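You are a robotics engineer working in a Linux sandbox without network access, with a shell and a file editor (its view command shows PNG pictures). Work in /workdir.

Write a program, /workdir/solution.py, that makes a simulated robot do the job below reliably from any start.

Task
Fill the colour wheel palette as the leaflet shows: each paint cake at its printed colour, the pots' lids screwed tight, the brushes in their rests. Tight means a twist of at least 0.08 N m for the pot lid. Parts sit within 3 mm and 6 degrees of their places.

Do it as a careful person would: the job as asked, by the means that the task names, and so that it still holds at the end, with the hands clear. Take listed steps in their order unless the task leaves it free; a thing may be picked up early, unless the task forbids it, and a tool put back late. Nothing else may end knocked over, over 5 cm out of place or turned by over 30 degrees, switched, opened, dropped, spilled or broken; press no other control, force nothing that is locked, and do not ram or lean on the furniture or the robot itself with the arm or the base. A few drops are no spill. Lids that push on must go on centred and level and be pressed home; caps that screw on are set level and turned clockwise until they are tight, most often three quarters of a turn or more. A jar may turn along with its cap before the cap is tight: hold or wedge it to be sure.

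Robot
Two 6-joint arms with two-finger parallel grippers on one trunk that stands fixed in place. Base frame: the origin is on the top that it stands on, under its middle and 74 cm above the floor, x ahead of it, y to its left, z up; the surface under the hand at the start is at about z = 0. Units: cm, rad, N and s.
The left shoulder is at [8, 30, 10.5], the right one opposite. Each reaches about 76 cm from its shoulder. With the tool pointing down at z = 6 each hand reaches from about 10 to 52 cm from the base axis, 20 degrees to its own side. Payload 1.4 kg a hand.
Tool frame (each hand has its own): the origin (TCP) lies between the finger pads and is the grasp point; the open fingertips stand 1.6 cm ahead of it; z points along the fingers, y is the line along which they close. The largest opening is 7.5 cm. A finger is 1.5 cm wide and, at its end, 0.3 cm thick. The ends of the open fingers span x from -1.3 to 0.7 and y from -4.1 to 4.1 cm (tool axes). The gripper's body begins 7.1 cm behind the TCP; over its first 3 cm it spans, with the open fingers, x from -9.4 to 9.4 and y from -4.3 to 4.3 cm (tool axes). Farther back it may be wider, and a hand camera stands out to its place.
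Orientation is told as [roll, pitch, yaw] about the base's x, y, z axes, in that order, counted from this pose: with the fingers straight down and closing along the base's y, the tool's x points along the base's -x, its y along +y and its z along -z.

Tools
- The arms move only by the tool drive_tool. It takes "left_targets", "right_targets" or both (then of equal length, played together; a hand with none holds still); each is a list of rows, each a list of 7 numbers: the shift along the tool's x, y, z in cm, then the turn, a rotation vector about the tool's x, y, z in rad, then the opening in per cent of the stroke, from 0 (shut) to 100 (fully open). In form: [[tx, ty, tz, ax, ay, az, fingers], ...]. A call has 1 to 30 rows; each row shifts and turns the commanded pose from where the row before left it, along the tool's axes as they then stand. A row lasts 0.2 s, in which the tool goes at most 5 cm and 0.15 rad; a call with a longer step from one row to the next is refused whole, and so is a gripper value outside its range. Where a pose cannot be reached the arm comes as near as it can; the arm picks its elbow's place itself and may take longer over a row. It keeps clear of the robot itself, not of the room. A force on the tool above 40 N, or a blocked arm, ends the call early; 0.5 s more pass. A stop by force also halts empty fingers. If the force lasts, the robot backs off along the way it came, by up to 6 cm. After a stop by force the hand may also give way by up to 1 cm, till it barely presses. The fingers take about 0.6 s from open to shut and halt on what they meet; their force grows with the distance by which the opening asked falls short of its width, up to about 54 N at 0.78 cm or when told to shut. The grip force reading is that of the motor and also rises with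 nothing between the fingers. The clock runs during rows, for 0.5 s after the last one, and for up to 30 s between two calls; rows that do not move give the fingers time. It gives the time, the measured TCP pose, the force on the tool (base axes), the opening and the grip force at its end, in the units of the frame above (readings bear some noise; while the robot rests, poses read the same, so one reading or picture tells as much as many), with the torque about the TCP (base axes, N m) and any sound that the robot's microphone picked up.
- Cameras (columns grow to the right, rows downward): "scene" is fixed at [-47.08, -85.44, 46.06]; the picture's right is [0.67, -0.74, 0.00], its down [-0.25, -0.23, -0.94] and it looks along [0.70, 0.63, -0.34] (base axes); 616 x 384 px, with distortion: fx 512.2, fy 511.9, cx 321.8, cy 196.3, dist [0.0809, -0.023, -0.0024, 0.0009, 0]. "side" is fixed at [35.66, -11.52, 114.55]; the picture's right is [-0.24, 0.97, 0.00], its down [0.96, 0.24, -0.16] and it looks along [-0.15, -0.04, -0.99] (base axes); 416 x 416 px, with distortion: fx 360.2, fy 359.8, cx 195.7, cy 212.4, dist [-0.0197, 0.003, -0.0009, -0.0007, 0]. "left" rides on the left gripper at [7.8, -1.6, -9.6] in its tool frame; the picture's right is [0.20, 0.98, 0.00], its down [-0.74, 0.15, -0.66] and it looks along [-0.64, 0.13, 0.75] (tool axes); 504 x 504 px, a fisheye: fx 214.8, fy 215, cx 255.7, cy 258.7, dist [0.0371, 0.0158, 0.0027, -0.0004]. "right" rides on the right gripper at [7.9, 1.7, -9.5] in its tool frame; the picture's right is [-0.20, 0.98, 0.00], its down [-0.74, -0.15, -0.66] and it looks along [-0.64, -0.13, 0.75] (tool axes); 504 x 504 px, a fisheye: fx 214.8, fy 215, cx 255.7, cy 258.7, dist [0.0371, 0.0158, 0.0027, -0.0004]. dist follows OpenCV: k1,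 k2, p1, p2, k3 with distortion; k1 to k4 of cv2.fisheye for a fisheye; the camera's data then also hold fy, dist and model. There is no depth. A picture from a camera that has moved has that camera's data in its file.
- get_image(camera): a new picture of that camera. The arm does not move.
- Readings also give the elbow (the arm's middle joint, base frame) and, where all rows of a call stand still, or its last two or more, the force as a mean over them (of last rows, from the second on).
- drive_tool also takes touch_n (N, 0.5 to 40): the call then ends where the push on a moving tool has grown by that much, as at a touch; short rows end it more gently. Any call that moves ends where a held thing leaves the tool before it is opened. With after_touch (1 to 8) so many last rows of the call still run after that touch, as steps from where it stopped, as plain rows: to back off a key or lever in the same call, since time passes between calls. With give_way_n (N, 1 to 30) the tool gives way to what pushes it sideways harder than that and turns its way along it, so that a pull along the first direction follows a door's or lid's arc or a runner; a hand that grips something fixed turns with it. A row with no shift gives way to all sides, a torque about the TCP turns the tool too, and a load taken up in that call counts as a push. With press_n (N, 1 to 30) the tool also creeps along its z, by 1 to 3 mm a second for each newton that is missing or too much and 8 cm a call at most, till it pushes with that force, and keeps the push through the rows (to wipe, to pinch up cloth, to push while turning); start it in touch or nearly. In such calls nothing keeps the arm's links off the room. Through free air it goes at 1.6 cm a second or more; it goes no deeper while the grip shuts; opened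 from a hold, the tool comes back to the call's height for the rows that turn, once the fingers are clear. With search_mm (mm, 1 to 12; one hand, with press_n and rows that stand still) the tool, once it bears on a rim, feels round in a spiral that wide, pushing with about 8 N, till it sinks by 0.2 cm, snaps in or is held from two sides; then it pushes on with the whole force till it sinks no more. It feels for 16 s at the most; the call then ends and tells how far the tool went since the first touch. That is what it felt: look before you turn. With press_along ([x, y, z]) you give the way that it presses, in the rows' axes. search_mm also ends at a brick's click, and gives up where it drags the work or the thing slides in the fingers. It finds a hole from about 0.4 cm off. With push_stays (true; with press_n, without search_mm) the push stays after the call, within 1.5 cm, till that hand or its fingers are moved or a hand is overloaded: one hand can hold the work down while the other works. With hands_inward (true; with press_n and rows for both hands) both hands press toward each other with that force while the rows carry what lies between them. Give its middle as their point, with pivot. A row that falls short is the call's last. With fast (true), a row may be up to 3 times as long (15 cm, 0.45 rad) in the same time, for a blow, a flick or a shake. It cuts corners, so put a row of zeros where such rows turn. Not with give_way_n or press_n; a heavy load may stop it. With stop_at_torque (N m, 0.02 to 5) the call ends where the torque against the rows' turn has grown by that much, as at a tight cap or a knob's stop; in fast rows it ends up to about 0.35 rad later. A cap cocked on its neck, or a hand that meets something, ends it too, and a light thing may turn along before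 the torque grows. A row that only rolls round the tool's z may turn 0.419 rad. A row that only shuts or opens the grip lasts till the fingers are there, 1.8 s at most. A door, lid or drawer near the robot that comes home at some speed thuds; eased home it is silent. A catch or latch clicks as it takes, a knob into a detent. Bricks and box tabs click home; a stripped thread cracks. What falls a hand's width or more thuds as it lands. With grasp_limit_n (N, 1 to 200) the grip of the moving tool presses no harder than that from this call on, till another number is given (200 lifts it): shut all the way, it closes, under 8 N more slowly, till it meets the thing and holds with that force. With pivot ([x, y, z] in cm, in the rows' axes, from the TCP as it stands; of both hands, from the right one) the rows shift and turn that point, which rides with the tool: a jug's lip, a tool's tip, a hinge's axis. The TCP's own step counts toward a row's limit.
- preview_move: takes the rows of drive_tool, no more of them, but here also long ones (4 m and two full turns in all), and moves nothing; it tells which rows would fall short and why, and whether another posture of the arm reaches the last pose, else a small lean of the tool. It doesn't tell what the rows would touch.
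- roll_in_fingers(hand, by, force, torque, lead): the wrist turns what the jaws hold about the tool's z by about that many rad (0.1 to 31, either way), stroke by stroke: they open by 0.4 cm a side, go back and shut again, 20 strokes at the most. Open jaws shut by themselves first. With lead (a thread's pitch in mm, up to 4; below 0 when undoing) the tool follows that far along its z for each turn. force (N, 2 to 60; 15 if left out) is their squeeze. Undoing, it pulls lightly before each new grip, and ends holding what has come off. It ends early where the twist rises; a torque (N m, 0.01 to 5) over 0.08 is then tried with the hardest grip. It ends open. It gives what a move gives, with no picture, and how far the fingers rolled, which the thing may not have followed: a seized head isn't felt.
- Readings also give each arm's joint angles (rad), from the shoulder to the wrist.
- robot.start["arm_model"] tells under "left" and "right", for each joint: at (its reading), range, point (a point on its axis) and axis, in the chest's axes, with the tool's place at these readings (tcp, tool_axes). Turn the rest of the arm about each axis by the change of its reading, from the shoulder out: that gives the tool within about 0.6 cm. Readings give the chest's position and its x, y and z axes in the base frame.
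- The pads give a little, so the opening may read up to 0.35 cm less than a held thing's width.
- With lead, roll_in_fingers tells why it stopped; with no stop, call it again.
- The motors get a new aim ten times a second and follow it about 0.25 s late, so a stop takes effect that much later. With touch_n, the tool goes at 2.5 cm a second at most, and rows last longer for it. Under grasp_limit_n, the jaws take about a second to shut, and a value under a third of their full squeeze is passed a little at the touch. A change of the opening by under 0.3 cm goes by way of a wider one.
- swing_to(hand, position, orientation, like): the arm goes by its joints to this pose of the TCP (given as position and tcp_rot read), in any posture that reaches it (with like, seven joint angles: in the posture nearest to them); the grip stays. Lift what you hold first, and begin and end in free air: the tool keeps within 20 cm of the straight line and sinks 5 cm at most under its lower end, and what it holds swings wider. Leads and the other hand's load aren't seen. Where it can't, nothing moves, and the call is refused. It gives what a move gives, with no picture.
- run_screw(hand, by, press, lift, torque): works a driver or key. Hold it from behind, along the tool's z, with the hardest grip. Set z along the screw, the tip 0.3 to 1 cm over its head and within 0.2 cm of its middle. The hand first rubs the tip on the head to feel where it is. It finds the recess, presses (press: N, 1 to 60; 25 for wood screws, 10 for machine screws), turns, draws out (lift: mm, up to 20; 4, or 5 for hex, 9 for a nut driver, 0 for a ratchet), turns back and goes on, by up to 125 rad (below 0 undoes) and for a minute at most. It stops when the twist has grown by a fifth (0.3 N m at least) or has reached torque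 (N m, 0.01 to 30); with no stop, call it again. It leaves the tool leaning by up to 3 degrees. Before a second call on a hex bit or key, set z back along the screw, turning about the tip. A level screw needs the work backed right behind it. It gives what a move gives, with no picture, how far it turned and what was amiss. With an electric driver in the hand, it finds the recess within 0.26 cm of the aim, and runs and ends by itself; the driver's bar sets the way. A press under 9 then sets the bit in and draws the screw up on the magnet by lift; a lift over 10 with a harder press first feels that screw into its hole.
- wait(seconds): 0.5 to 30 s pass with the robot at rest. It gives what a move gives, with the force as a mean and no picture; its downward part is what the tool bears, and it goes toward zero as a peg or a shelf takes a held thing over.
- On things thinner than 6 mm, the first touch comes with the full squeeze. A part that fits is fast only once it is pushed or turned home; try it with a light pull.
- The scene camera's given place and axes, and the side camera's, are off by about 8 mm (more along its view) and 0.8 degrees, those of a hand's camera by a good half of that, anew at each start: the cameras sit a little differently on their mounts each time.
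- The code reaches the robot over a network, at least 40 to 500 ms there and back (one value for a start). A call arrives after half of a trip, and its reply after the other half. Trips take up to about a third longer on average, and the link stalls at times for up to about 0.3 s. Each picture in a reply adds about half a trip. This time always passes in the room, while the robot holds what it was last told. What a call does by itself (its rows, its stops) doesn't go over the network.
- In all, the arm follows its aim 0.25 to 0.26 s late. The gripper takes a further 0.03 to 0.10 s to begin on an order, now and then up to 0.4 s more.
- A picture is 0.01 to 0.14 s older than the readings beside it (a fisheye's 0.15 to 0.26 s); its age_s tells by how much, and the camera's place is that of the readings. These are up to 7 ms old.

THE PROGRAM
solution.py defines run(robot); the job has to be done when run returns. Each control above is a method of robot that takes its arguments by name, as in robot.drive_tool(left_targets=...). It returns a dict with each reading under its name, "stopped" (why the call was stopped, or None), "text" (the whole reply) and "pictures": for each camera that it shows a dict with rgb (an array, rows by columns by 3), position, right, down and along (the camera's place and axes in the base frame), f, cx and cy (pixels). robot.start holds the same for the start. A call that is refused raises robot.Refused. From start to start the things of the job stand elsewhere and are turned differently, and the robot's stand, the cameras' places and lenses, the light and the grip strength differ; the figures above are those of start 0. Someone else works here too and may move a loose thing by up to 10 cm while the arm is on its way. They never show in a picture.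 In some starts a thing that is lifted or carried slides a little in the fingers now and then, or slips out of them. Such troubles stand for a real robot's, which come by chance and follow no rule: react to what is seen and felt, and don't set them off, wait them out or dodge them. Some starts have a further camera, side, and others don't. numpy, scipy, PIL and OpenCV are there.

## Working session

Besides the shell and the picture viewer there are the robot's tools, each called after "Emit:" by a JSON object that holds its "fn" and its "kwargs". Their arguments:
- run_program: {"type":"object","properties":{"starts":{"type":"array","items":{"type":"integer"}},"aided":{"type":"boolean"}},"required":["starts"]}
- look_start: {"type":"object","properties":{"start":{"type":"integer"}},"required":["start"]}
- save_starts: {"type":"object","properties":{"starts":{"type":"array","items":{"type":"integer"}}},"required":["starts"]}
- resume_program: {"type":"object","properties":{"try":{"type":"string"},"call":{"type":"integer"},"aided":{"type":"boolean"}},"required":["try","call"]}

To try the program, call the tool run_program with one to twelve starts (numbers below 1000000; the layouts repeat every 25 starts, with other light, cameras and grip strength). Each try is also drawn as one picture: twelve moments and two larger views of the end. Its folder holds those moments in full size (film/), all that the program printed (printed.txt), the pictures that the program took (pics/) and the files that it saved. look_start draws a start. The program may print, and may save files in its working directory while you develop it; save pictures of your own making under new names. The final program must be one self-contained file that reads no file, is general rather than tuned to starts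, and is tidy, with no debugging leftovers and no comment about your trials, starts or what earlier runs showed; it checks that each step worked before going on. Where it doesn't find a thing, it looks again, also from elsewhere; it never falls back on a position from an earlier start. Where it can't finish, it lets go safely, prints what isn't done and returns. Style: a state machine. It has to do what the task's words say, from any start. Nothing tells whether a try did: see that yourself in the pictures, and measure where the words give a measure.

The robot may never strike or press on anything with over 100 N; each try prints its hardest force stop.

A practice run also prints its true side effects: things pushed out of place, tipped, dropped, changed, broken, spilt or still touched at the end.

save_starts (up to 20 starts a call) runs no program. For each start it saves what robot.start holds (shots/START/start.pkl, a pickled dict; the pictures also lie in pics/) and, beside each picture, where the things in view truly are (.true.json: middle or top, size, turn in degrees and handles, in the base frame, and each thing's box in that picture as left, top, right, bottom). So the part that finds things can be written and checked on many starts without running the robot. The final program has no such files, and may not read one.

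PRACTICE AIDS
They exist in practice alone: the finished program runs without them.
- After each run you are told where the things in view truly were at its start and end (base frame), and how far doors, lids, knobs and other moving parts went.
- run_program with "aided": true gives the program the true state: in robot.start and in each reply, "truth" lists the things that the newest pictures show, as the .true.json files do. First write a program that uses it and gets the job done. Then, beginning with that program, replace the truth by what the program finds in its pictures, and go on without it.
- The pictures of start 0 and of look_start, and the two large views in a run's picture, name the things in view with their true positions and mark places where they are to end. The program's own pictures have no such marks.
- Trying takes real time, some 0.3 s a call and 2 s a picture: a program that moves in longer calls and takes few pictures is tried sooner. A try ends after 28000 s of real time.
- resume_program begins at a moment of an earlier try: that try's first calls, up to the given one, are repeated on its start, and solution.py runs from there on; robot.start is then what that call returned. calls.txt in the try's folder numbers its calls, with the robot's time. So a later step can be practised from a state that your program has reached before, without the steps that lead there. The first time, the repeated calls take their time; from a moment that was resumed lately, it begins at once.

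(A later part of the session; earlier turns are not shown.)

```bash
cd /workdir; cat src/m_job.py
```

```text
# ------------------------------------------------------------------ the job

GRIP_FORCE, LID_FORCE = 38.0, 28.0
TIGHT_TWIST, THREAD_TURN, THREAD_DEPTH = 0.25, 3 * math.pi, 0.45
FEELERS = (0.0, 0.15, -0.15, 0.3, -0.3)
MOST_SETBACKS, MOST_TROUBLES, MOST_STEPS, MOST_LOOKS = 14, 90, 1200, 24


class Job:
    """A state machine: each state does one step, checks it and gives the next state."""

    def __init__(self, robot):
        self.robot = robot
        self.arms = {side: Arm(robot, side) for side in SIDES}
        self.outlooks = {side: outlooks(side) for side in SIDES}
        self.scene = Scene()
        self.arm = self.arms["right"]
        self.views, self.sightings, self.moves, self.witnesses = [], [], [], []
        self.part = self.spot = self.move = self.posture = self.taken = None
        self.palette = self.points = self.unseen = self.stage = None
        self.looks = self.troubles = self.steps = self.misses = self.mishaps = self.inspections = 0
        self.palette_lost = False

    def run(self):
        state = self.find_palette
        while state is not None and self.troubles < MOST_TROUBLES + 10:
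            self.steps += 1
            try:
                state = state()
            except (Setback, self.robot.Refused) as trouble:
                print("%s: %s" % (self.part.name if self.part else "looking round", trouble))
                self.troubles += 1 if self.part else 6
                self.mishaps += 1
                if self.part:
                    self.part.setbacks += 1
                state = self.recover
        if self.arm.kind is not None:
            self.let_go()
        undone = [part.name for part in self.scene.parts if not part.seated]
        print("not done: " + ", ".join(undone) if undone else "the palette is filled")

    def worn_out(self):
        return self.troubles >= MOST_TROUBLES or self.steps >= MOST_STEPS

    # -- helpers

    def other(self, arm):
        return next(other for other in self.arms.values() if other is not arm)

    def obstacles(self, arm, without=None, more=()):
        """What the arm has to keep clear of; an arm that is not at work is taken as parked."""
        other = self.other(arm)
        joints = other.joints if arm is self.arm else self.parking(other)
        return Solids(self.scene.furniture() + KEEP_OUTS + self.scene.things(without)
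                      + other.body().solids(joints) + list(more))

    def parking(self, arm):
        outward = -SIDES[arm.side]
        postures = np.array([solve_joints(pose(about(2, swing) @ (17.0, 0, 14.0), about(2, swing) @ TOOL_DOWN))
                             for swing in outward * np.array([1.0, 0.7, 0.4, 0.1, -0.2, -0.5])])
        gaps = arm.body().clearance(postures, Solids(self.scene.furniture()[len(FIXTURES):]))
        return postures[np.argmax(np.minimum(gaps, 1.5))]

    def use(self, arm):
        """Put an arm to work, with the other one parked."""
        if arm is not self.arm:
            self.go(self.parking(self.arm))
            self.arm = arm

    def go(self, joints):
        self.posture = joints
        self.arm.travel(joints, self.obstacles(self.arm))

    def look_from(self, arm, joints):
        self.use(arm)
        if arm.kind is None:
            arm.open_to(FULL_OPENING)
        self.go(joints)
        return arm.look()

    def clear_outlooks(self, arm):
        joints = self.outlooks[arm.side]
        gaps = Body(arm.linkage, FULL_OPENING).clearance(joints, self.obstacles(arm, more=[LOW_THINGS]))
        return joints[(gaps > 1.8) & (arm.linkage.dislike(joints) < 0.5)]

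    def look_at(self, points, before=()):
        """Take a sharp picture of some points, from another side than the pictures before; the palette may show too."""
        choices = []
        for arm in self.arms.values() if self.arm.kind is None else [self.arm]:
            joints = self.clear_outlooks(arm)
            marks = carry(self.scene.palette, PALETTE.lines[::30, 0])
            sharp, marked = [np.interp(sharpness(arm.linkage, joints, some), (0.06, limit), (1.0, 0.0)).mean(1)
                             for some, limit in ((points, 0.18), (marks, 0.3))]
            rays = unit((arm.linkage.tool(joints) @ arm.linkage.mount)[:, :3, 3] - points.mean(0))
            apart = np.min([np.ones(len(rays))] + [norm(rays - unit(eye - points.mean(0))) for eye in before], 0)
            gains = sharp * apart * (0.3 + np.minimum(marked, 0.4)) / (6 + abs(joints - arm.joints).max(1))
            choices.append((gains.max() * (1.0 if arm is self.arm else 0.5), arm, joints[gains.argmax()]))
        return self.look_from(*max(choices, key=lambda choice: choice[0])[1:])

    def arm_solids(self):
        other = self.other(self.arm)
        return other.body().solids(other.joints) + self.arm.body().solids(self.arm.joints)[:len(Body.UPPER)]

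    def observe(self, view):
        """Note the loose parts in a picture, and which bits of the table it shows well."""
        self.scene.observe(view, self.arm_solids())
        hiding = Solids(self.scene.furniture() + self.arm_solids())
        around = self.points[:, None] + outline(3.0, 3.0, 3.0, 2.5)[0] + 2 * UP
        shown = view.shows(around, 0.4).all(1) & ~hiding.hide(view.eye, self.points)
        self.unseen[shown] *= np.interp(grain(view.eye, self.points[shown]), (0.1, 0.15, 0.2), (0.06, 0.15, 1.0))

    def see_palette(self, view, load=()):
        """The palette's pose as this very picture shows it, or None."""
        def blockers(place):
            return Solids(self.scene.seated(palette=place) + FIXTURES + list(load))

        fit = follow_palette(view, self.scene.palette, blockers(self.scene.palette))
        if fit is None:
            return None
        if norm(between(self.scene.palette, fit.place)[:3]) > 0.5:
            fit = fit_shape(view, PALETTE, fit.place, PALETTE_SLACK, blockers(fit.place), 3.0)
        self.scene.palette = level(fit.place, 0.0)
        return fit.place

    def witness(self, view, load=()):
        """Keep a picture of the palette, seen in the palette's own frame."""
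        place = self.see_palette(view, load)
        if place is not None:
            self.witnesses.append(view.moved(inv(place)))

    # -- states: getting to know the table

    def find_palette(self):
        self.stage = self.find_palette
        for radius, pitch in ((24.0, 0.2), (19.0, 0.05), (25.0, 0.45)):
            for swing in (0.5, 0.15, 0.85, -0.3):
                tool = pose(about(2, swing) @ (radius, 0, 15.0), about(2, swing) @ about(1, -pitch) @ TOOL_DOWN)
                self.views.append(self.look_from(self.arm, solve_joints(tool)))
                fit = search_palette(self.views[-1])
                if fit is not None:
                    self.scene.palette = level(fit.place, 0.0)
                    return self.calibrate
        raise Setback("the palette is nowhere to be seen")

    def calibrate(self):
        """Learn one arm's errors from pictures of the palette in several postures."""
        self.stage = self.calibrate
        arm = self.arms["left" if self.arms["right"].calibrated else "right"]
        joints = self.clear_outlooks(arm)
        points = carry(self.scene.palette, PALETTE.lines[::12, 0])
        seen = (sharpness(arm.linkage, joints, points) < 0.2).mean(1)
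        joints = joints[np.argsort(-seen)[:min(150, max(30, (seen > 0.6).sum()))]]
        linkages, tried, good = {side: arm.linkage for side, arm in self.arms.items()}, [], []
        while len(good) < 5:
            if len(tried) > 14:
                raise Setback("the %s camera does not make out the palette" % arm.side)
            apart = norm((joints[:, None] - np.array(tried or [arm.joints])) * (1, 1, 1, 1, 1, 0.4)).min(1)
            tried.append(joints[np.argmax(apart * bool(tried) - 0.25 * abs(joints - arm.joints).max(1))])
            self.views.append(self.look_from(arm, tried[-1]))
            fit = follow_palette(self.views[-1], self.scene.palette)
            if fit is not None:
                good.append(self.views[-1])
                self.sightings.append(Sighting(self.views[-1], fit.place))
                _, self.scene.palette = calibrate(linkages, self.sightings, self.scene.palette, self.moves)
        for view in good:
            view.aim(arm.linkage)
        arm.linkage.lens = find_lens(good, arm.linkage.lens)
        arm.calibrated = True
        _, self.scene.palette = explain(linkages, self.sightings, self.scene.palette, self.moves)
        for view in self.views:
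            view.aim(linkages[view.side])
        return self.find_leaflet if arm.side == "right" else self.take_stock

    def find_leaflet(self):
        """Find the leaflet, which the arms must not touch."""
        self.stage = self.find_leaflet
        for farthest in (4.0, 14.0, 14.0, 14.0):
            self.scene.leaflet = search_leaflet(self.views, self.scene.palette, farthest)
            if self.scene.leaflet is not None:
                break
            joints = self.clear_outlooks(self.arm)
            points = carry(behind_palette(self.scene.palette) @ flat(0, 5.0), LEAFLET.lines[::6, 0]) * (1, 1, 0.3)
            seen = (sharpness(self.arm.linkage, joints, points) < 0.35).mean(1)
            fresh = np.min([norm(joints - view.joints) for view in self.views], 0) > 0.5
            self.views.append(self.look_from(self.arm, joints[np.argmax(seen * fresh)]))
        return self.calibrate

    def take_stock(self):
        self.stage = self.choose_part
        self.points = self.scene.table_points()
        self.unseen = np.exp(-(norm(self.points - self.scene.palette[:3, 3]) / 45.0) ** 2)
        self.unseen[carry(inv(self.scene.wall()), self.points)[:, 1] < -80] *= 0.02
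        for view in self.views:
            self.observe(view)
        return self.choose_part

    def search(self):
        """Take one more look at the table, where least has been seen of it."""
        self.looks += 1
        choices = []
        for arm in self.arms.values():
            joints = self.clear_outlooks(arm)
            seen = np.interp(sharpness(arm.linkage, joints, self.points), (0.1, 0.15, 0.18), (1.0, 0.7, 0.0))
            gains = seen @ self.unseen / (3 + abs(joints - arm.joints).max(1)) * (1.0 if arm is self.arm else 0.4)
            choices.append((gains.max(), arm, joints[gains.argmax()], seen[gains.argmax()]))
        _, arm, joints, seen = max(choices, key=lambda choice: choice[0])
        self.unseen *= 1 - 0.6 * seen
        self.observe(self.look_from(arm, joints))
        return self.choose_part

    def miss_near(self, point):
        """Something is not where it was: the table round there has to be looked over again."""
        self.unseen = np.maximum(self.unseen, 3 * np.exp(-(norm(self.points - point) / 13.0) ** 2))
        self.looks = min(self.looks, 12)

    # -- states: one part after another

    def choose_part(self):
        self.part = None
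        if self.worn_out():
            return self.finish
        due = [part for part in self.scene.parts if not part.seated and part.setbacks < MOST_SETBACKS]
        found = self.scene.whereabouts()
        if any(part not in found for part in due) and self.looks < MOST_LOOKS:
            return self.search
        due = [part for part in due if part in found and (part.under is None or part.under.seated)]
        if not due:
            return self.inspect if self.inspections < 3 and self.scene.seated() else self.finish
        self.part = due[0]
        twins = [found[part] for part in found if part.name == self.part.name]
        plans = [(plan_move(self.scene, [Hand(arm, spot.kind, self.obstacles(arm, spot)) for arm in self.arms.values()],
                            self.part, spot, self.arm), spot) for spot in [s for s in twins if s.fallen] or twins]
        self.move, self.spot = min(plans, key=lambda plan: plan[0].cost)
        if self.move.cost == np.inf:
            self.part.setbacks += 4
            raise Setback("no hand can take it to its place")
        return self.reach

    def reach(self):
        """Hover over the part and see exactly where it lies."""
        arm, move, spot = self.move.arm, self.move, self.spot
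        self.use(arm)
        arm.open_to(move.width + PICK_ROOM)
        self.go(arm.linkage.joints(shifted(move.source @ move.grip, hover_for_pick(spot.kind) * UP)))
        view = arm.look()
        self.observe(view)
        turned = spot.place @ spot.kind.turns
        place = turned[norm((turned - move.source)[:, :3, :3]).sum(1).argmin()]
        if spot.fallen:
            fit = fit_fallen(view, spot.kind, spread_round(place, x=(1.2, 0.2), y=(1.2, 0.2), z=(0.6, 0.3)),
                             Solids(self.scene.things(spot)))
        else:
            fit = refit(view, spot.kind, place, Solids(self.scene.things(spot)[len(BRUSH_STAND.solids) * (spot.kind is BRUSH):]))
        if spot not in self.scene.spots or fit.share < 0.5:
            self.scene.spots = [other for other in self.scene.spots if other is not spot]
            self.miss_near(spot.middle)
            raise Setback("it is no longer where it was seen")
        found = self.scene.whereabouts()
        if all(found[part] is not spot for part in found if part.name == self.part.name):
            return self.choose_part
        spot.place = fit.place if spot.fallen else level(fit.place, spot.place[2, 3])
        if norm(between(move.source, fit.place) * (1, 1, 0, 2, 2, 5)) > 1.5:
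            return self.choose_part
        move.source = fit.place
        return self.grasp

    def grasp(self):
        arm, move, kind = self.arm, self.move, self.spot.kind
        tool = move.source @ move.grip
        above = arm.linkage.joints(shifted(tool, (hover_for_pick(kind) - 0.6) * UP))
        if arm.linkage.room(above) < 0:
            raise Setback("it is out of reach")
        arm.creep([above] + arm.line(above, (0.6 - hover_for_pick(kind)) * UP))
        arm.settle(tool @ Arm.TIPS, Arm.TIPS, 0.15)
        arm.shut(GRIP_FORCE)
        arm.kind, arm.width, arm.hold = kind, move.width, inv(move.grip)
        arm.hold[[0, 2], 3] = (inv(arm.tool) @ move.source)[[0, 2], 3]
        if not arm.holds():
            arm.kind = None
            arm.spread(move.width + PICK_ROOM)
            raise Setback("the fingers did not get hold of it")
        self.taken, self.misses, self.mishaps = arm.hold, 0, 0
        self.scene.spots.remove(self.spot)
        self.scene.cleared.append(self.spot.middle)
        arm.rise(hover_for_pick(kind) - 0.6)
        return self.carry

    def carry(self):
        arm, move = self.arm, self.move
        if arm.holds():
            tool = self.scene.palette @ self.part.seat @ move.turn @ inv(arm.hold) if move.final else move.goal @ move.grip
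            self.go(arm.linkage.joints(shifted(tool, hover_for_put(arm.kind) * UP)))
        if not arm.holds():
            raise Setback("it slipped out of the fingers")
        return self.align if move.final else self.set_down

    def rethink(self):
        """Choose anew how to put the part, as it now sits in the fingers; or put it aside for a better grip."""
        arm, move, part = self.arm, self.move, self.part
        hand = Hand(arm, arm.kind, self.obstacles(arm)).holding(move)
        costs = hand.seat_costs(self.scene.palette, part)[0]
        move.final = costs.min() < np.inf and self.mishaps < 3 and self.misses < len(FEELERS) and not self.worn_out()
        if move.final:
            move.grip, move.turn = inv(arm.hold), arm.kind.turns[costs.argmin()]
            return self.carry
        places = free_places(self.scene, self.spot, [arm.tool[:3, 3], arm.linkage.base[:3, 3]], 16)
        if arm.kind is BRUSH and not self.spot.fallen and self.mishaps < 5:
            places = [self.spot.place]
        for hand in (hand, Hand(arm, arm.kind, hand.solids)) * (self.mishaps < 7):
            costs = np.array([hand.put_costs(place) + 0.1 * k for k, place in enumerate(places)])
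            if np.isfinite(costs).any():
                k, grip, way = np.unravel_index(costs.argmin(), costs.shape)
                move.goal, move.grip = places[k] @ arm.kind.turns[way], hand.grips[grip]
                return self.carry
        place = arm.tool @ arm.hold
        move.goal = shifted(place, -self.scene.fall(carry(place, arm.kind.hull)) * UP)
        return self.set_down

    def see_load(self, view):
        """See how the part sits in the fingers; tells whether it is made out there."""
        fit, swung = fit_held(view, self.arm.kind, self.taken, self.move.way)
        if fit.share > 0.45:
            self.arm.hold = inv(view.tool) @ fit.place
            if swung or norm(between(self.taken, self.arm.hold)[:3]) > 0.6:
                self.taken = self.arm.hold
        return fit.share > 0.45

    def align(self):
        """Bring the part just over its place, by pictures that show both.

        After a miss it feels for the place along the line of sight, which a picture tells worst.
        """
        arm, kind = self.arm, self.arm.kind
        for attempt in range(8):
            view = arm.look()
            if not self.see_load(view):
                self.mishaps += 1
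                raise Setback("it is not to be made out between the fingers")
            place = view.tool @ arm.hold
            self.palette = self.see_palette(view, kind.shape.solids_at(place))
            if self.palette is None:
                self.palette_lost = True
                raise Setback("the palette is not to be made out")
            if (abs(between(inv(self.move.grip), arm.hold)) > (0.9, 0.9, 0.55, 0.2, 0.2, 0.2)).any():
                return self.rethink
            aside = unit((view.eye - place[:3, 3]) * (1, 1, 0)) * FEELERS[self.misses]
            over = shifted(self.palette @ self.part.seat @ self.move.turn, (kind.rim + 0.3) * UP + aside)
            joints = arm.linkage.joints(over @ inv(arm.hold))
            if arm.linkage.room(joints) < 0.02:
                raise Setback("its place is out of reach")
            over = shifted(over, -self.sinking(joints, 0.33)[1] * (1, 1, 0))
            off = between(over, place)
            if norm(off[:2]) > 2.0:
                return self.rethink
            miss = norm(off[:2]) + 0.6 * abs(off[5]) * kind.twist
            if miss < 0.085 + 0.01 * attempt and abs(off[2]) < 0.24 and norm(off[3:5]) < 0.05 + 0.004 * attempt:
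                return self.insert
            if abs(off[2]) > 0.4 or norm(off[3:]) > 0.06:
                arm.creep([joints])
            arm.settle(over, arm.hold, 0.06, kind.twist)
        raise Setback("it does not come to rest over its place")

    def sinking(self, joints, depth):
        """Joints for lowering the held part by the shoulder alone, and the shift that the part makes."""
        linkage, shoulder = self.arm.linkage, np.eye(6)[1]
        rate = ((linkage.tool(joints + 0.01 * shoulder) - linkage.tool(joints)) @ self.arm.hold)[:3, 3] / 0.01
        return joints - shoulder * depth / rate[2], -rate * depth / rate[2]

    def insert(self):
        """Let the part down into its place, and feel whether it went in."""
        arm, kind = self.arm, self.arm.kind
        seat = self.palette @ self.part.seat

        def height():
            return (inv(seat) @ arm.tool @ arm.hold)[2, 3]

        for depth in (0.6, 0.9):
            arm.creep([self.sinking(arm.joints, height() - kind.rim + depth)[0]], 0.4, False)
            if height() < kind.rim - 0.4:
                break
        else:
            self.misses += 1
            if self.misses == len(FEELERS):
                raise Setback("it does not go into its place")
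            arm.rise(1.0)
            return self.align
        if kind is LID:
            return self.screw
        if height() > 0.3:
            arm.creep(arm.line(arm.joints, (seat - arm.tool @ arm.hold)[:3, 3] - 0.05 * UP), 0.4, False)
        return self.release

    def let_go(self):
        arm = self.arm
        kind, arm.kind = arm.kind, None
        arm.spread(arm.opening + PUT_ROOM + 0.15)
        arm.rise(hover_for_pick(kind))

    def release(self):
        self.let_go()
        self.part.seated, self.witnesses = True, []
        return self.check

    def set_down(self):
        """Put the part on a free place of the table."""
        arm, kind, goal = self.arm, self.arm.kind, self.move.goal
        self.see_load(arm.look())
        above = arm.linkage.joints(shifted(goal @ inv(arm.hold), 0.8 * UP))
        if arm.linkage.room(above) < 0 or self.mishaps > 4:
            above = arm.joints
        lowest = carry(np.array([arm.linkage.tool(above) @ arm.hold, goal]), kind.hull)[..., 2].min(1)
        if self.mishaps < 9:
            arm.creep([above] + arm.line(above, (lowest[1] - lowest[0] - 0.15) * UP), 0.6, False)
        self.spot.place = pose([*(arm.tool @ arm.hold)[:2, 3], goal[2, 3]], goal[:3, :3])
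        self.spot.fallen = abs(goal[2, 3] - kind.usual) > 0.3 or kind is not BRUSH and tilt_of(goal) > 0.2
        self.scene.spots.append(self.spot)
        self.let_go()
        return self.choose_part

    def examine(self, part):
        """Fit a part in its place to the pictures of the palette; in doubt, also as it would lie askew."""
        seat = part.seat[:3, 3] + part.kind.height * UP
        views = [view for view in self.witnesses if view.shows(seat) and grain(view.eye, seat) < 0.16]
        blockers = Solids(self.scene.seated(part, np.eye(4)) + PALETTE.solids * (part.kind is not BRUSH))
        if not views:
            return Fit(part.seat), None, 0
        fit = fit_seated(views, part.kind, part.seat, blockers)
        if fit.merit > 0.53 or len(views) < 2:
            return fit, None, len(views)
        askew = fit_askew(views, part.kind, part.seat, blockers)
        off = between(part.seat, askew.place)
        apart = norm(off[3:5]) > 0.1 or norm(off[:3]) > 0.45
        return fit, askew if apart and askew.merit > max(fit.merit + 0.1, 0.4) else None, len(views)

    def unseat(self, part, askew):
        """Note that a part does not sit in its place; one that has caught on the rim is to be taken up again."""
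        part.seated = False
        if askew is None:
            self.miss_near(carry(self.scene.palette, part.seat[:3, 3]))
        else:
            self.scene.spots.append(Spot(part.kind, self.scene.palette @ askew.place,
                                         np.array(part.kind.colours[part.name]), 0.05, True))

    def check(self):
        """See that the part sits in its place; in doubt, look from other sides too."""
        part, eyes = self.part, []
        for _ in range(4):
            seat = self.scene.palette @ part.seat
            view = self.look_at(carry(seat, part.kind.hull[::5]), eyes) if eyes else self.arm.look()
            eyes.append(view.eye)
            self.witness(view, part.kind.shape.solids_at(seat))
            fit, askew, count = self.examine(part)
            if fit.merit > 0.53 or count >= 2 and (askew is not None or fit.share > 0.55):
                break
        if askew is not None or count >= 2 and fit.share < 0.4:
            self.unseat(part, askew)
            raise Setback("it does not sit in its place")
        for lid in self.scene.parts:
            if lid.under is part:
                lid.seat[:2, 3] = (part.seat + fit.place)[:2, 3] / 2
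        for arm in self.arms.values():
            arm.linkage.shunned = []
        return self.choose_part

    def screw(self):
        """Turn the lid clockwise till it takes a firm twist at the end of its thread."""
        self.arm.shut(LID_FORCE)
        turned = self.turn_lid(-1, 2.2 * THREAD_TURN)
        if self.arm.twist < TIGHT_TWIST:
            raise Setback("it does not take the thread")
        if turned < 0.5 * THREAD_TURN:
            self.turn_lid(1, turned + 1.0)
            raise Setback("it jams on the thread")
        return self.release

    def turn_lid(self, way, most, step=0.1):
        """Turn the lid, stroke by stroke, till it is tight or has gone so far; gives how far it went."""
        arm, turned = self.arm, 0.0
        lid = flat(*(self.palette @ self.part.seat)[:3, 3], yaw_of(arm.tool @ arm.hold))

        def lid_at(steps, above):
            height = max(THREAD_DEPTH * (1 - turned / THREAD_TURN), 0.0) + above
            return lid @ pose(height * UP, about(2, way * step * steps))

        def postures(steps, above=-0.2):
            return arm.linkage.joints(lid_at(steps, above) @ inv(arm.hold))

        def roll_to(goal, pace, above=-0.2):
            for _ in range(4):
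                here = way * wrapped(yaw_of(arm.tool @ arm.hold) - yaw_of(lid)) / step
                path = postures(np.linspace(here, goal, math.ceil(abs(goal - here) / 2) + 2)[1:], above)
                try:
                    return arm.drive(arm.rows_through(list(path), pace))
                except Setback:
                    continue

        def take_anew(steps):
            for _ in range(3):
                arm.spread(LID.width + 2.0)
                arm.hold = arm.hold @ flat(0, 0, (inv(arm.hold) @ Arm.TIPS)[2, 3] - LID.tips - 0.05)
                roll_to(steps, 2.5, 0.5)
                roll_to(steps, 1.2, -0.1)
                arm.settle(lid_at(steps, -0.1), arm.hold, 0.35)
                arm.shut(LID_FORCE)
                if arm.holds():
                    return
            raise Setback("it has come off the pot")

        around = postures(np.arange(-25, 26))
        gaps = Body(arm.linkage, LID.width + 2.0).clearance(np.nan_to_num(around), self.obstacles(arm))
        free = (arm.linkage.room(around) > 0.08) & (gaps > min(0.3, gaps[25] - 0.1))
        first, last = -np.r_[free[24::-1], False].argmin(), np.r_[free[26:], False].argmin()
        if last - first < 4:
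            raise Setback("the hand has no room to turn it")
        at = 0
        while turned < most:
            if at == last:
                take_anew(first)
                at = first
            stride = min(6, last - at)
            at, turned = at + stride, turned + stride * step
            before = arm.twist
            roll_to(at, 1.2)
            if way < 0 and (arm.twist >= 1.6 * TIGHT_TWIST or min(before, arm.twist) >= TIGHT_TWIST):
                break
        return turned

    def recover(self):
        """Back off from a trouble, and see what is left in the fingers."""
        arm = self.arm
        if self.posture is not None and np.isfinite(self.posture).all():
            arm.linkage.shunned.append(self.posture)
        self.posture = None
        arm.rise(1.0 if arm.holds() else 2.0)
        if arm.kind is not None and not arm.holds():
            self.miss_near(arm.tool[:3, 3])
            arm.kind = None
        if self.palette_lost:
            return self.regain_palette
        if arm.holds():
            return self.rethink
        return self.finish if self.worn_out() else self.stage

    def regain_palette(self):
        """Look for the palette from farther off."""
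        self.palette_lost, eyes = False, []
        for _ in range(4):
            view = self.look_at(carry(self.scene.palette @ flat(*WHEEL), outline(9.0, 9.0, 9.0, 4.0)[0]), eyes)
            eyes.append(view.eye)
            if self.see_palette(view) is not None:
                break
        return self.stage if self.arm.kind is None else self.rethink

    def inspect(self):
        """Look over the whole palette once more, each part from two sides."""
        self.inspections, self.witnesses = self.inspections + 1, []
        arm, parts = self.arm, [part for part in self.scene.parts if part.seated]
        tops = carry(self.scene.palette, [part.seat[:3, 3] + part.kind.height * UP for part in parts])
        wanted, joints = np.ones(len(parts)), self.clear_outlooks(arm)
        seen = np.interp(sharpness(arm.linkage, joints, tops), (0.08, 0.15), (1.0, 0.0))
        for _ in range(4):
            best = np.argmax(seen @ wanted - 0.3 * abs(joints - arm.joints).max(1))
            wanted *= 1 - 0.6 * seen[best]
            self.witness(self.look_from(arm, joints[best]))
            seen[norm((joints - joints[best]) * JOINT_WEIGHTS) < 16] = 0.0
        for part in parts:
            if part.kind is not LID and not any(lid.seated and lid.under is part for lid in parts):
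                fit, askew, count = self.examine(part)
                if askew is not None or count >= 2 and fit.share < min(0.35, fit.count / 20):
                    print("%s: it is no longer in its place" % part.name)
                    self.unseat(part, askew)
        return self.finish if all(part.seated for part in parts) else self.choose_part

    def finish(self):
        self.part, self.stage = None, self.finish
        self.go(self.parking(self.arm))
        return None


def run(robot):
    Job(robot).run()
```

```bash
cd /workdir; cat src/i_parts.py src/j_scene.py src/k_plans.py
```

```text
# ------------------------------------------------------------------ finding the parts

def edge_field(above):
    """The direction of the edges in an overhead picture, as doubled angles, at most 1 long."""
    level = np.log(above.rgb + 15)
    across, along = [cv2.Sobel(level, cv2.CV_32F, 1 - k, k) / 8 for k in (0, 1)]
    field = ((across + 1j * along) ** 2).sum(-1)
    return field / (cv2.dilate(abs(field), np.ones((3, 3))) + 0.001) * above.shown


def outline_guesses(view, kind, floor):
    """Poses at which a picture shows the outline of a part's top."""
    above = Overhead(view, floor + kind.height, 0.22)
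    lines = kind.shape.lines[kind.shape.lines[:, 0, 2] > kind.height - 0.1]
    if kind is POT:
        lines = lines[norm(lines[:, 0, :2]) < 1.5]
    points, normals = lines[:, 0] @ (1, 1j, 0), lines[:, 2] @ (1, 1j, 0)
    field, offsets = edge_field(above), above.offsets(abs(points).max() + 0.4)
    yaws = np.radians(np.arange(0, 180, 12)) if kind is SPONGE else np.zeros(1)
    scores = []
    for spin in np.exp(1j * yaws):
        near = np.exp(-(abs(offsets[..., None] - spin * points) / 0.16) ** 2)
        scores.append(above.match(field, (near * np.conj(spin * normals) ** 2).sum(-1)).real)
    best = np.argmax(scores, 0)
    return [flat(*above.points[at][:2], floor, yaws[best[at]]) for at in above.peaks(np.max(scores, 0), 0.35, 1.5, 30)]


def brush_guesses(view, height):
    """Poses at which a picture shows a dark green bar."""
    above = Overhead(view, height, 0.18)
    red, green, blue = np.moveaxis(np.log(above.rgb + 12), -1, 0)
    field = np.clip(green - 0.75 * red - 0.25 * blue, -0.2, 0.3) * above.shown
    offsets, yaws, scores = above.offsets(6.5), np.radians(np.arange(0, 180, 5)), []
    for spin in np.exp(-1j * yaws):
        along, across = abs((offsets * spin).real), abs((offsets * spin).imag)
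        sides = [above.match(field, (along < 6) * ((across < 0.35) * 1.0 - (abs((offsets * spin).imag - s) < 0.35))).real
                 for s in (1.15, -1.15)]
        scores.append(np.minimum(*sides))
    best = np.argmax(scores, 0)
    return [flat(*above.points[at][:2], height, yaws[best[at]]) for at in above.peaks(np.max(scores, 0), 0.03, 1.4, 6)]


def along_brush(view, place, blockers, farthest):
    """Slide a brush along its axis, either way round, till its green handle and bare ferrule suit the picture.

    Gives the best pose and its score for each way round.
    """
    xs = np.arange(-18, 18.01, 0.2)
    across = unit(np.cross(place[:3, 0], view.eye - place[:3, 3]))
    lines = carry(place, np.outer(xs, (1, 0, 0))) + np.array([0, 0.2, -0.2, 0.95, -0.95])[:, None, None] * across
    shown = view.shows(lines, 0.05).all(0) & ~blockers.hide(view.eye, lines[0])
    colours = np.log(view.colours(view.pixels(lines)) + 12)
    apart = colours[:3].mean(0) - colours[3:]
    green = np.clip(((apart @ (-0.75, 1, -0.25)).min(0) - 0.11) / 0.06, -1, 1) * shown
    stands_out = np.clip((norm(apart).min(0) - 0.12) / 0.06, -1, 1) * shown
    shifts, found = np.arange(-farthest, farthest + 0.01, 0.1), []
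    for way in (1, -1):
        x = way * (xs - shifts[:, None])
        handle, head = (x > -8.9) & (x < 5.2), (x >= 5.2) & (x < 8.8)
        scores = 0.2 * (2.0 * handle @ green + head @ stands_out) - 0.3 * abs(shifts) / farthest
        found.append((scores.max(), place @ flat(shifts[scores.argmax()], 0, 0, (1 - way) * math.pi / 2)))
    return found


def fit_brush(view, place, blockers, rough):
    """Fit a brush; one that is seen for the first time has to show which end is which."""
    starts = spread_round(place, y=(0.3 if rough else 0.9, 0.15), yaw=(0.05, 0.025))
    axis = best_fit(view, BRUSH.shape, starts, [0.01, 0.4, 0.3, 0.001, 0.01, 0.08], blockers, 4.0, 1).place
    (score, start), (other_score, reversed_start) = along_brush(view, axis, blockers, 7.0 if rough else 4.5)
    if rough and (max(score, other_score) < 12.0 or abs(score - other_score) < 2.5):
        return Fit(place)
    start = reversed_start if other_score > score + 2.5 else start
    return fit_shape(view, BRUSH.shape, start, [0.1, 0.4, 0.3, 0.001, 0.01, 0.08], blockers, 3.0)


def refit(view, kind, place, blockers, rough=False):
    """Fit a part that rests at about the given pose."""
    if kind is BRUSH:
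        return fit_brush(view, place, blockers, rough)
    if rough:
        starts = spread_round(place, x=(0.6, 0.3), y=(0.6, 0.3), yaw=(0.8, 0.1)) if kind is POT else place[None]
    else:
        starts = spread_round(place, x=(1.2, 0.2), y=(1.2, 0.2), z=(0.6, 0.6))
    slack = [0.5, 0.5, 0.3 if rough else 0.5, 0.01, 0.01, 0.001 if kind.round else 0.2]
    return best_fit(view, kind.shape, starts, slack, blockers, 4.0, 2 if rough else 3)


def colour_of(view, kind, place, blockers):
    """A part's colour against that of the table round it: brightness, red over green, blue over green."""
    if kind is BRUSH:
        face = np.outer(np.linspace(-6, 4.5, 22), (1, 0, 0))
    else:
        radii, height = ((1.9, 2.05), 3.6) if kind is POT else ((0.4, 0.8, 1.15), kind.height)
        face = np.concatenate([outline(r, r, r)[0] for r in radii]) + height * UP
    aside = np.array([5.5, 7.0] if kind is BRUSH else [2.0, 3.0, 4.5]) + kind.width / 2
    ground = np.concatenate([outline(r, r, r, 0.8)[0] for r in aside]) + place[:3, 3] * (1, 1, 0)
    ground = view.colours(view.pixels(ground[view.shows(ground, 0.4) & ~blockers.hide(view.eye, ground, 0.3)])) + 8
    wood = (ground[:, 0] > 1.08 * ground[:, 1]) & (ground[:, 1] > 1.05 * ground[:, 2])
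    face = carry(place, face)
    face = view.colours(view.pixels(face[view.shows(face)])) + 8
    if len(face) < 8 or wood.sum() < max(8, 0.35 * len(wood)):
        return None
    red, green, blue = np.log(np.median(face, 0) / np.median(ground[wood], 0))
    return np.array([(red + green + blue) / 3, red - green, blue - green])


class Spot:
    """A loose part that was seen somewhere; a fallen one may lie in any way, also on the palette."""

    def __init__(self, kind, place, colour, coarse, fallen=False):
        self.kind, self.place, self.colour, self.coarse = kind, place, colour, coarse
        self.weight, self.trust, self.fallen = coarse ** -2, 1.0, fallen

    @property
    def middle(self):
        return carry(self.place, self.kind.middle)

    def solids(self):
        return self.kind.shape.solids_at(self.place)

    def overlaps(self, other):
        """Whether two sightings are too near each other to be two things."""
        return Solids(self.solids()).gap(other.middle[None])[0] < (1.3 if self.kind is other.kind is BRUSH else 0.4)

    def unlike(self, name):
        hue = 0.11 if self.kind is LID else 0.075
        return norm((self.colour - self.kind.colours[name]) / (0.2 if self.kind is CAKE else 0.3, hue, hue))

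    def merge(self, other):
        if other.coarse < 1.4 * self.coarse:
            self.place, self.coarse = other.place, other.coarse
        self.colour = np.average([self.colour, other.colour], 0, [self.weight, other.weight])
        self.weight, self.trust = self.weight + other.weight, min(self.trust + 1, 2.5)


def detect(view, blockers):
    """All parts that a picture shows standing on the table."""
    guesses = [(kind, place) for kind in (CAKE, LID, POT, DISH, SPONGE) for place in outline_guesses(view, kind, 0.0)]
    guesses += [(BRUSH, place) for place in brush_guesses(view, STAND_HEIGHT)]
    found, spots = [], []
    for kind, place in guesses:
        middle = carry(place, kind.middle)[None]
        colour = colour_of(view, kind, place, blockers)
        if colour is None or blockers.gap(middle)[0] < 1.0 or blockers.hide(view.eye, middle + 0.8 * UP)[0]:
            continue
        spot = Spot(kind, place, colour, grain(view.eye, middle[0]))
        if min(map(spot.unlike, kind.colours)) < 3.6:
            fit = refit(view, kind, place, blockers, True)
            if fit.share > 0.62 and fit.count > 24:
                spot.place = level(fit.place, place[2, 3])
                found.append((fit.share + 0.2 * (kind is POT), spot))
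    for _, spot in sorted(found, key=lambda item: -item[0]):
        taken = Solids([item for other in spots for item in other.solids()])
        top = spot.place[:3, 3] + spot.kind.height * UP
        if taken.gap(spot.middle[None])[0] > 0.8 and not taken.hide(view.eye, top[None], -0.2)[0]:
            spots.append(spot)
    return spots


def fit_held(view, kind, hold, way):
    """Fit a part in the fingers, where it was taken or has slid to; also tells whether it has swung round."""
    frame, taken = flat(0, 0, 0, way), view.tool @ hold

    def fit(swing, starts, prior):
        slack = abs(frame[:3, :3]) @ np.array([(0.25, 0.004), (0.05, swing), (0.25, 0.004 if kind.round else 0.04)])
        return best_fit(view, kind.shape, starts @ inv(frame), slack.T.ravel(), None, 2.5, 4, prior, -0.05)

    kept = fit(0.06 if kind is BRUSH else 0.02, spread_round(taken @ frame, x=(0.9, 0.12), z=(0.6, 0.2)), taken)
    if kept.share > 0.8:
        return kept, False
    middle = pose(kind.middle)
    swung = best_of(fit(0.06, spread_round(taken @ frame @ middle @ pose(rotation=about(1, swing)), x=(1.0, 0.2),
                                           z=(0.8, 0.2)) @ inv(middle), None) for swing in (-0.6, -0.4, -0.2, 0.2, 0.4, 0.6))
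    return (swung, True) if swung.merit > kept.merit + 0.12 else (kept, False)


def fit_seated(views, kind, seat, blockers):
    """Fit a part that is taken to sit in its place, with no more than its play there."""
    slack = [0.4 if kind is BRUSH else 0.1, 0.1, 0.12 if kind is LID else 0.05, 0.005, 0.005, 0.02]
    starts = spread_round(seat, x=(2 * slack[0], 0.1), y=(0.2, 0.1))
    return best_fit(views, kind.shape, starts, slack, blockers, 2.5, 2, seat)


def fit_fallen(views, kind, starts, blockers, keep=3):
    """Fit a part that may lie in any way."""
    slack = [1.0, 0.5, 0.4, 0.001, 0.08, 0.08] if kind is BRUSH else [0.5] * 3 + [0.15, 0.15, 0.001 if kind.round else 0.15]
    return best_fit(views, kind.shape, starts, slack, blockers, 4.0, keep)


def fit_askew(views, kind, seat, blockers):
    """Fit a part that has caught on the rim of its place."""
    middle = pose(kind.middle)
    leans = [(0.0, 0.0)] + [(tilt * math.cos(way), tilt * math.sin(way))
                            for tilt in (0.17, 0.36) for way in np.arange(8) * math.pi / 4]
    if kind is BRUSH:
        leans = [(0.0, tilt) for tilt in (-0.1, 0.0, 0.1)]
    around = spread_round(seat @ middle @ flat(0, 0, 0.5), x=(1.2, 0.2), y=(1.2, 0.2))
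    return best_of(fit_fallen(views, kind, around @ pose(rotation=turn((*lean, 0.0))) @ inv(middle), blockers, 1)
                   for lean in leans)


# ------------------------------------------------------------------ what is known of the table

WORK_REACH = 61.0


class Scene:
    """The palette, the leaflet and the parts, where they were last seen."""

    def __init__(self):
        self.palette = self.leaflet = self.stand = None
        self.parts, self.spots, self.cleared = kit(), [], []

    def furniture(self):
        items = list(FIXTURES)
        if self.palette is not None:
            items += PALETTE.solids_at(self.palette)
            if self.leaflet is None:
                for aside in (-14.0, 14.0):
                    items += LEAFLET.solids_at(behind_palette(self.palette) @ flat(aside, 1.0))
            else:
                items += LEAFLET.solids_at(self.leaflet)
            items.append((self.wall() @ flat(0, 10.0), 150.0, 10.0, 0.0, 0.0, 150.0))
            items += [(self.palette @ flat(side * (WORK_REACH + 25.0), 0), 20.0, 150.0, 0.0, 0.0, 30.0) for side in (1, -1)]
        return items

    def wall(self):
        return behind_palette(self.palette) @ flat(0, 22.0) if self.leaflet is None else self.leaflet @ flat(0, 20.0)

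    def seated(self, without=None, palette=None):
        palette = self.palette if palette is None else palette
        return [item for part in self.parts if part.seated and part is not without
                for item in part.kind.shape.solids_at(palette @ part.seat)]

    def things(self, without=None):
        items = [] if self.stand is None else BRUSH_STAND.solids_at(self.stand)
        spots = [s for s in self.spots if not (isinstance(without, Spot) and s.overlaps(without))]
        return items + self.seated(without) + [item for s in spots for item in s.solids()]

    def fall(self, hulls, without=None):
        """How far each cloud of points may sink till it meets the table or a thing on it."""
        x, y, z = np.moveaxis(hulls, -1, 0)
        ground = np.zeros(x.shape)
        solids = Solids(PALETTE.solids_at(self.palette) + self.things(without))
        for k, (frame, half) in enumerate(zip(solids.frames, solids.half)):
            over = solids.gap_to(k, np.stack([x, y, np.full(x.shape, frame[2, 3])], -1)) < 0
            ground[over] = np.maximum(ground[over], frame[2, 3] + abs(frame[2, :3]) @ half)
        return (z - ground).min(-1)

    def observe(self, view, arms=()):
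        """Bring the list of loose parts up to date with a picture."""
        fixed = self.furniture() + self.seated() + list(arms)
        found = [spot for spot in detect(view, Solids(fixed)) if self.within(spot.middle)]
        for old in list(self.spots):
            near = sorted(filter(old.overlaps, found), key=lambda new: norm(new.middle - old.middle))
            same = [new for new in near if new.kind is old.kind and norm(new.colour - old.colour) < 0.6]
            top = old.place[:3, 3] + old.kind.height * UP + np.r_[np.eye(3), -np.eye(3)] * (1.5, 1.5, 0)
            others = Solids(fixed + [item for s in self.spots if s is not old for item in s.solids()])
            if old.fallen:
                found = [new for new in found if new not in near]
            elif same:
                old.merge(same[0])
                found.remove(same[0])
            elif view.shows(top, 0.4).all() and not others.hide(view.eye, top, 0.5).any():
                old.trust -= np.interp(grain(view.eye, old.middle), (0.1, 0.17), (1.3, 0.0))
            elif near:
                old.trust -= 0.5
        self.spots = [spot for spot in self.spots if spot.trust > 0] + found
        for a, b in itertools.combinations([s.place for s in self.spots if s.kind is BRUSH and not s.fallen], 2):
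            if abs(norm(a[:3, 3] - b[:3, 3]) - STAND_SPACING) < 0.8:
                self.stand = flat(*(a + b)[:2, 3] / 2, 0.0, yaw_of(a))

    def whereabouts(self):
        """Which spot each loose part most likely is."""
        parts = [part for part in self.parts if not part.seated]
        costs = np.array([[spot.unlike(part.name) - 0.3 * spot.trust - 0.01 * k if spot.kind is part.kind else 9.0
                           for k, spot in enumerate(self.spots)] for part in parts]).reshape(len(parts), len(self.spots))
        pairs = zip(*linear_sum_assignment(np.minimum(costs, 3.0)))
        return {parts[i]: self.spots[j] for i, j in pairs if costs[i, j] < 3.0}

    def within(self, points):
        """Which points belong to the work place; what lies beyond it is not to be gone near."""
        return (norm(points - self.palette[:3, 3]) < WORK_REACH) & (carry(inv(self.wall()), points)[..., 1] < 0)

    def table_points(self, step=4.0):
        """Points of the table at which a part may lie."""
        points = np.stack(np.meshgrid(np.arange(-24, 86, step), np.arange(-100, 60, step), [1.0]), -1).reshape(-1, 3)
        return points[self.within(points) & (Solids(self.furniture()).gap(points) > 0.6)]


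# ------------------------------------------------------------------ choosing how to take and put a part

PITCHES = np.radians((0, 10, 20, 30, 38, 45, 50, -10, -20, -30))
PICK_ROOM, PUT_ROOM = 1.3, 0.7


def hover_for_pick(kind):
    return max(kind.height, 0.5) - kind.tips + 2.0


def hover_for_put(kind):
    return kind.rim + 1.0


def posture_costs(linkage, tools, hover, opening, solids):
    """How awkward each tool pose is: it has to be in reach and clear, also when raised to hover."""
    joints = np.array([linkage.joints(shifted(tools, rise * UP)) for rise in (0.3, hover)])
    room = linkage.room(joints).min(0)
    costs, able = np.full(room.shape, np.inf), room > 0.07
    body = Body(linkage, opening)
    gaps = body.gaps(joints[:, able], solids).min(0)
    gaps = np.where(body.radii > 1.3, gaps / 2 - 0.05, gaps)
    awkward = np.log1p(np.exp((0.7 - gaps) / 0.25).sum(-1) / 4) + 0.06 / room[able]
    awkward += 1.5 * np.maximum(1.15 - joints[0, able, 2], 0) + 1.5 * linkage.dislike(joints[1, able])
    costs[able] = np.where(gaps.min(-1) > 0.15, awkward + np.square(joints[0, able]) @ (0, 0, 0, 0, 0.6, 0.06), np.inf)
    return costs


class Hand:
    """The ways in which one arm can hold a kind of part, among the given obstacles."""

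    def __init__(self, arm, kind, solids):
        self.arm, self.kind, self.solids = arm, kind, solids
        ways = list(itertools.product(PITCHES, kind.ways))
        self.grips = np.array([kind.grip(*way) for way in ways])
        self.pitches, self.ways = np.array(ways).T
        self.widths = np.where(abs(np.sin(self.ways)) > 0.5, 2 * kind.hull[:, 0].max(), kind.width)

    def holding(self, move):
        """Keep to the one way in which the part now sits in the fingers."""
        self.grips = shifted(inv(self.arm.hold), 0.2 * UP)[None]
        self.pitches, self.ways, self.widths = np.zeros(1), np.array([move.way]), np.array([move.width])
        return self

    def costs(self, place, hover, room):
        """For each grip and each turn of the part, what it costs to hold it at a place."""
        tools = place @ self.kind.turns @ self.grips[:, None]
        costs = np.zeros(tools.shape[:2])
        for width in set(self.widths):
            rows = self.widths == width
            costs[rows] = posture_costs(self.arm.linkage, tools[rows], hover, width + room, self.solids)
        return costs + (1.2 * self.pitches ** 2 + 0.3 * (self.widths - self.kind.width))[:, None]

    def pick_costs(self, place):
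        return self.costs(place, hover_for_pick(self.kind), PICK_ROOM)

    def put_costs(self, place):
        return self.costs(place, hover_for_put(self.kind), PUT_ROOM)

    def seat_costs(self, palette, part):
        """As put_costs, but the camera has to see the palette, and a lid has to turn on from there."""
        place = palette @ part.seat
        costs = self.put_costs(place) + 3.0 * (self.pitches[:, None] + 0.05) ** 2
        cameras = place @ self.kind.turns @ self.grips[:, None] @ self.arm.linkage.mount
        points = carry(inv(cameras), carry(palette, PALETTE.lines[::20, 0]))
        seen = ((unit(points)[..., 2] > 0.5) & (unit(points)[..., 1] < 0.3)).mean(-1)
        costs += 0.25 / (seen + 0.01)
        if self.kind is LID:
            costs = np.mean([np.roll(costs, k, 1) for k in range(7)], 0) + 8 * self.pitches[:, None] ** 2
        return costs


class Move:
    """One arm takes a part from a place and puts it at another; both are turned to suit the grip."""

    def __init__(self, hand, source, pick_costs, goal, put_costs, final):
        totals = pick_costs.min(1) + put_costs.min(1)
        k = totals.argmin()
        self.arm, self.grip, self.width, self.way = hand.arm, hand.grips[k], hand.widths[k], hand.ways[k]
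        self.source = source @ hand.kind.turns[pick_costs[k].argmin()]
        self.turn = hand.kind.turns[put_costs[k].argmin()]
        self.goal, self.final, self.cost = goal @ self.turn, final, totals[k]


def free_places(scene, spot, near, count):
    """Places on the table, well clear of everything, where a part may be set down for a while."""
    known = [s.middle for s in scene.spots] + [Linkage(side).foot[:3, 3] for side in SIDES]
    known += list(carry(scene.palette, outline(*BOARD_HALF, 0.1, 8.0)[0])) + scene.cleared
    hull = cv2.convexHull(np.array(known, np.float32)[:, :2].copy())
    points = np.array([p for p in scene.table_points(2.0) if cv2.pointPolygonTest(hull, tuple(p[:2]), False) > 0])
    yaws = np.radians((0, 45, 90, 135) if spot.kind is BRUSH else (0,))
    places = np.concatenate([pose(points * (1, 1, 0) + spot.kind.floor * UP, about(2, yaw_of(spot.place) + yaw))
                             for yaw in yaws])
    gaps = Solids(scene.furniture() + scene.things(spot)).gap(carry(places, spot.kind.hull)).min(1)
    liking = np.minimum(gaps, 3.5) - 0.08 * np.mean([norm(places[:, :3, 3] - point) for point in near], 0)
    chosen = []
    for k in np.argsort(-liking):
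        if gaps[k] > 1.8 and all(norm((places[k] - other)[:3] * (3, 3, 0, 1)).sum() > 4.5 for other in chosen):
            chosen.append(places[k])
            if len(chosen) == count:
                break
    return chosen


def plan_move(scene, hands, part, spot, working):
    """The next move for a part: straight to its place, or first to where it is better taken from."""
    picks = [hand.pick_costs(spot.place) + 0.15 * (hand.arm is not working) for hand in hands]
    seats = [hand.seat_costs(scene.palette, part) for hand in hands]
    seat = scene.palette @ part.seat
    moves = [Move(hand, spot.place, pick, seat, put, True) for hand, pick, put in zip(hands, picks, seats)]
    bounds = min(pick.min() for pick in picks) + min(put.min() for put in seats) + 3.5
    if min(move.cost for move in moves) > bounds:
        takers = [hand.arm.linkage.base[:3, 3] for hand, costs in zip(hands * 2, picks + seats) if costs.min() < np.inf]
        for place in free_places(scene, spot, takers + [spot.middle], 16):
            onward = min(Move(hand, place, hand.pick_costs(place), seat, put, True).cost
                         for hand, put in zip(hands, seats) if put.min() < np.inf)
            for hand, pick in zip(hands, picks):
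                if pick.min() < np.inf and onward < np.inf:
                    moves.append(Move(hand, spot.place, pick, place, hand.put_costs(place), False))
                    moves[-1].cost += onward + 0.5
    return min(moves, key=lambda move: move.cost)
```

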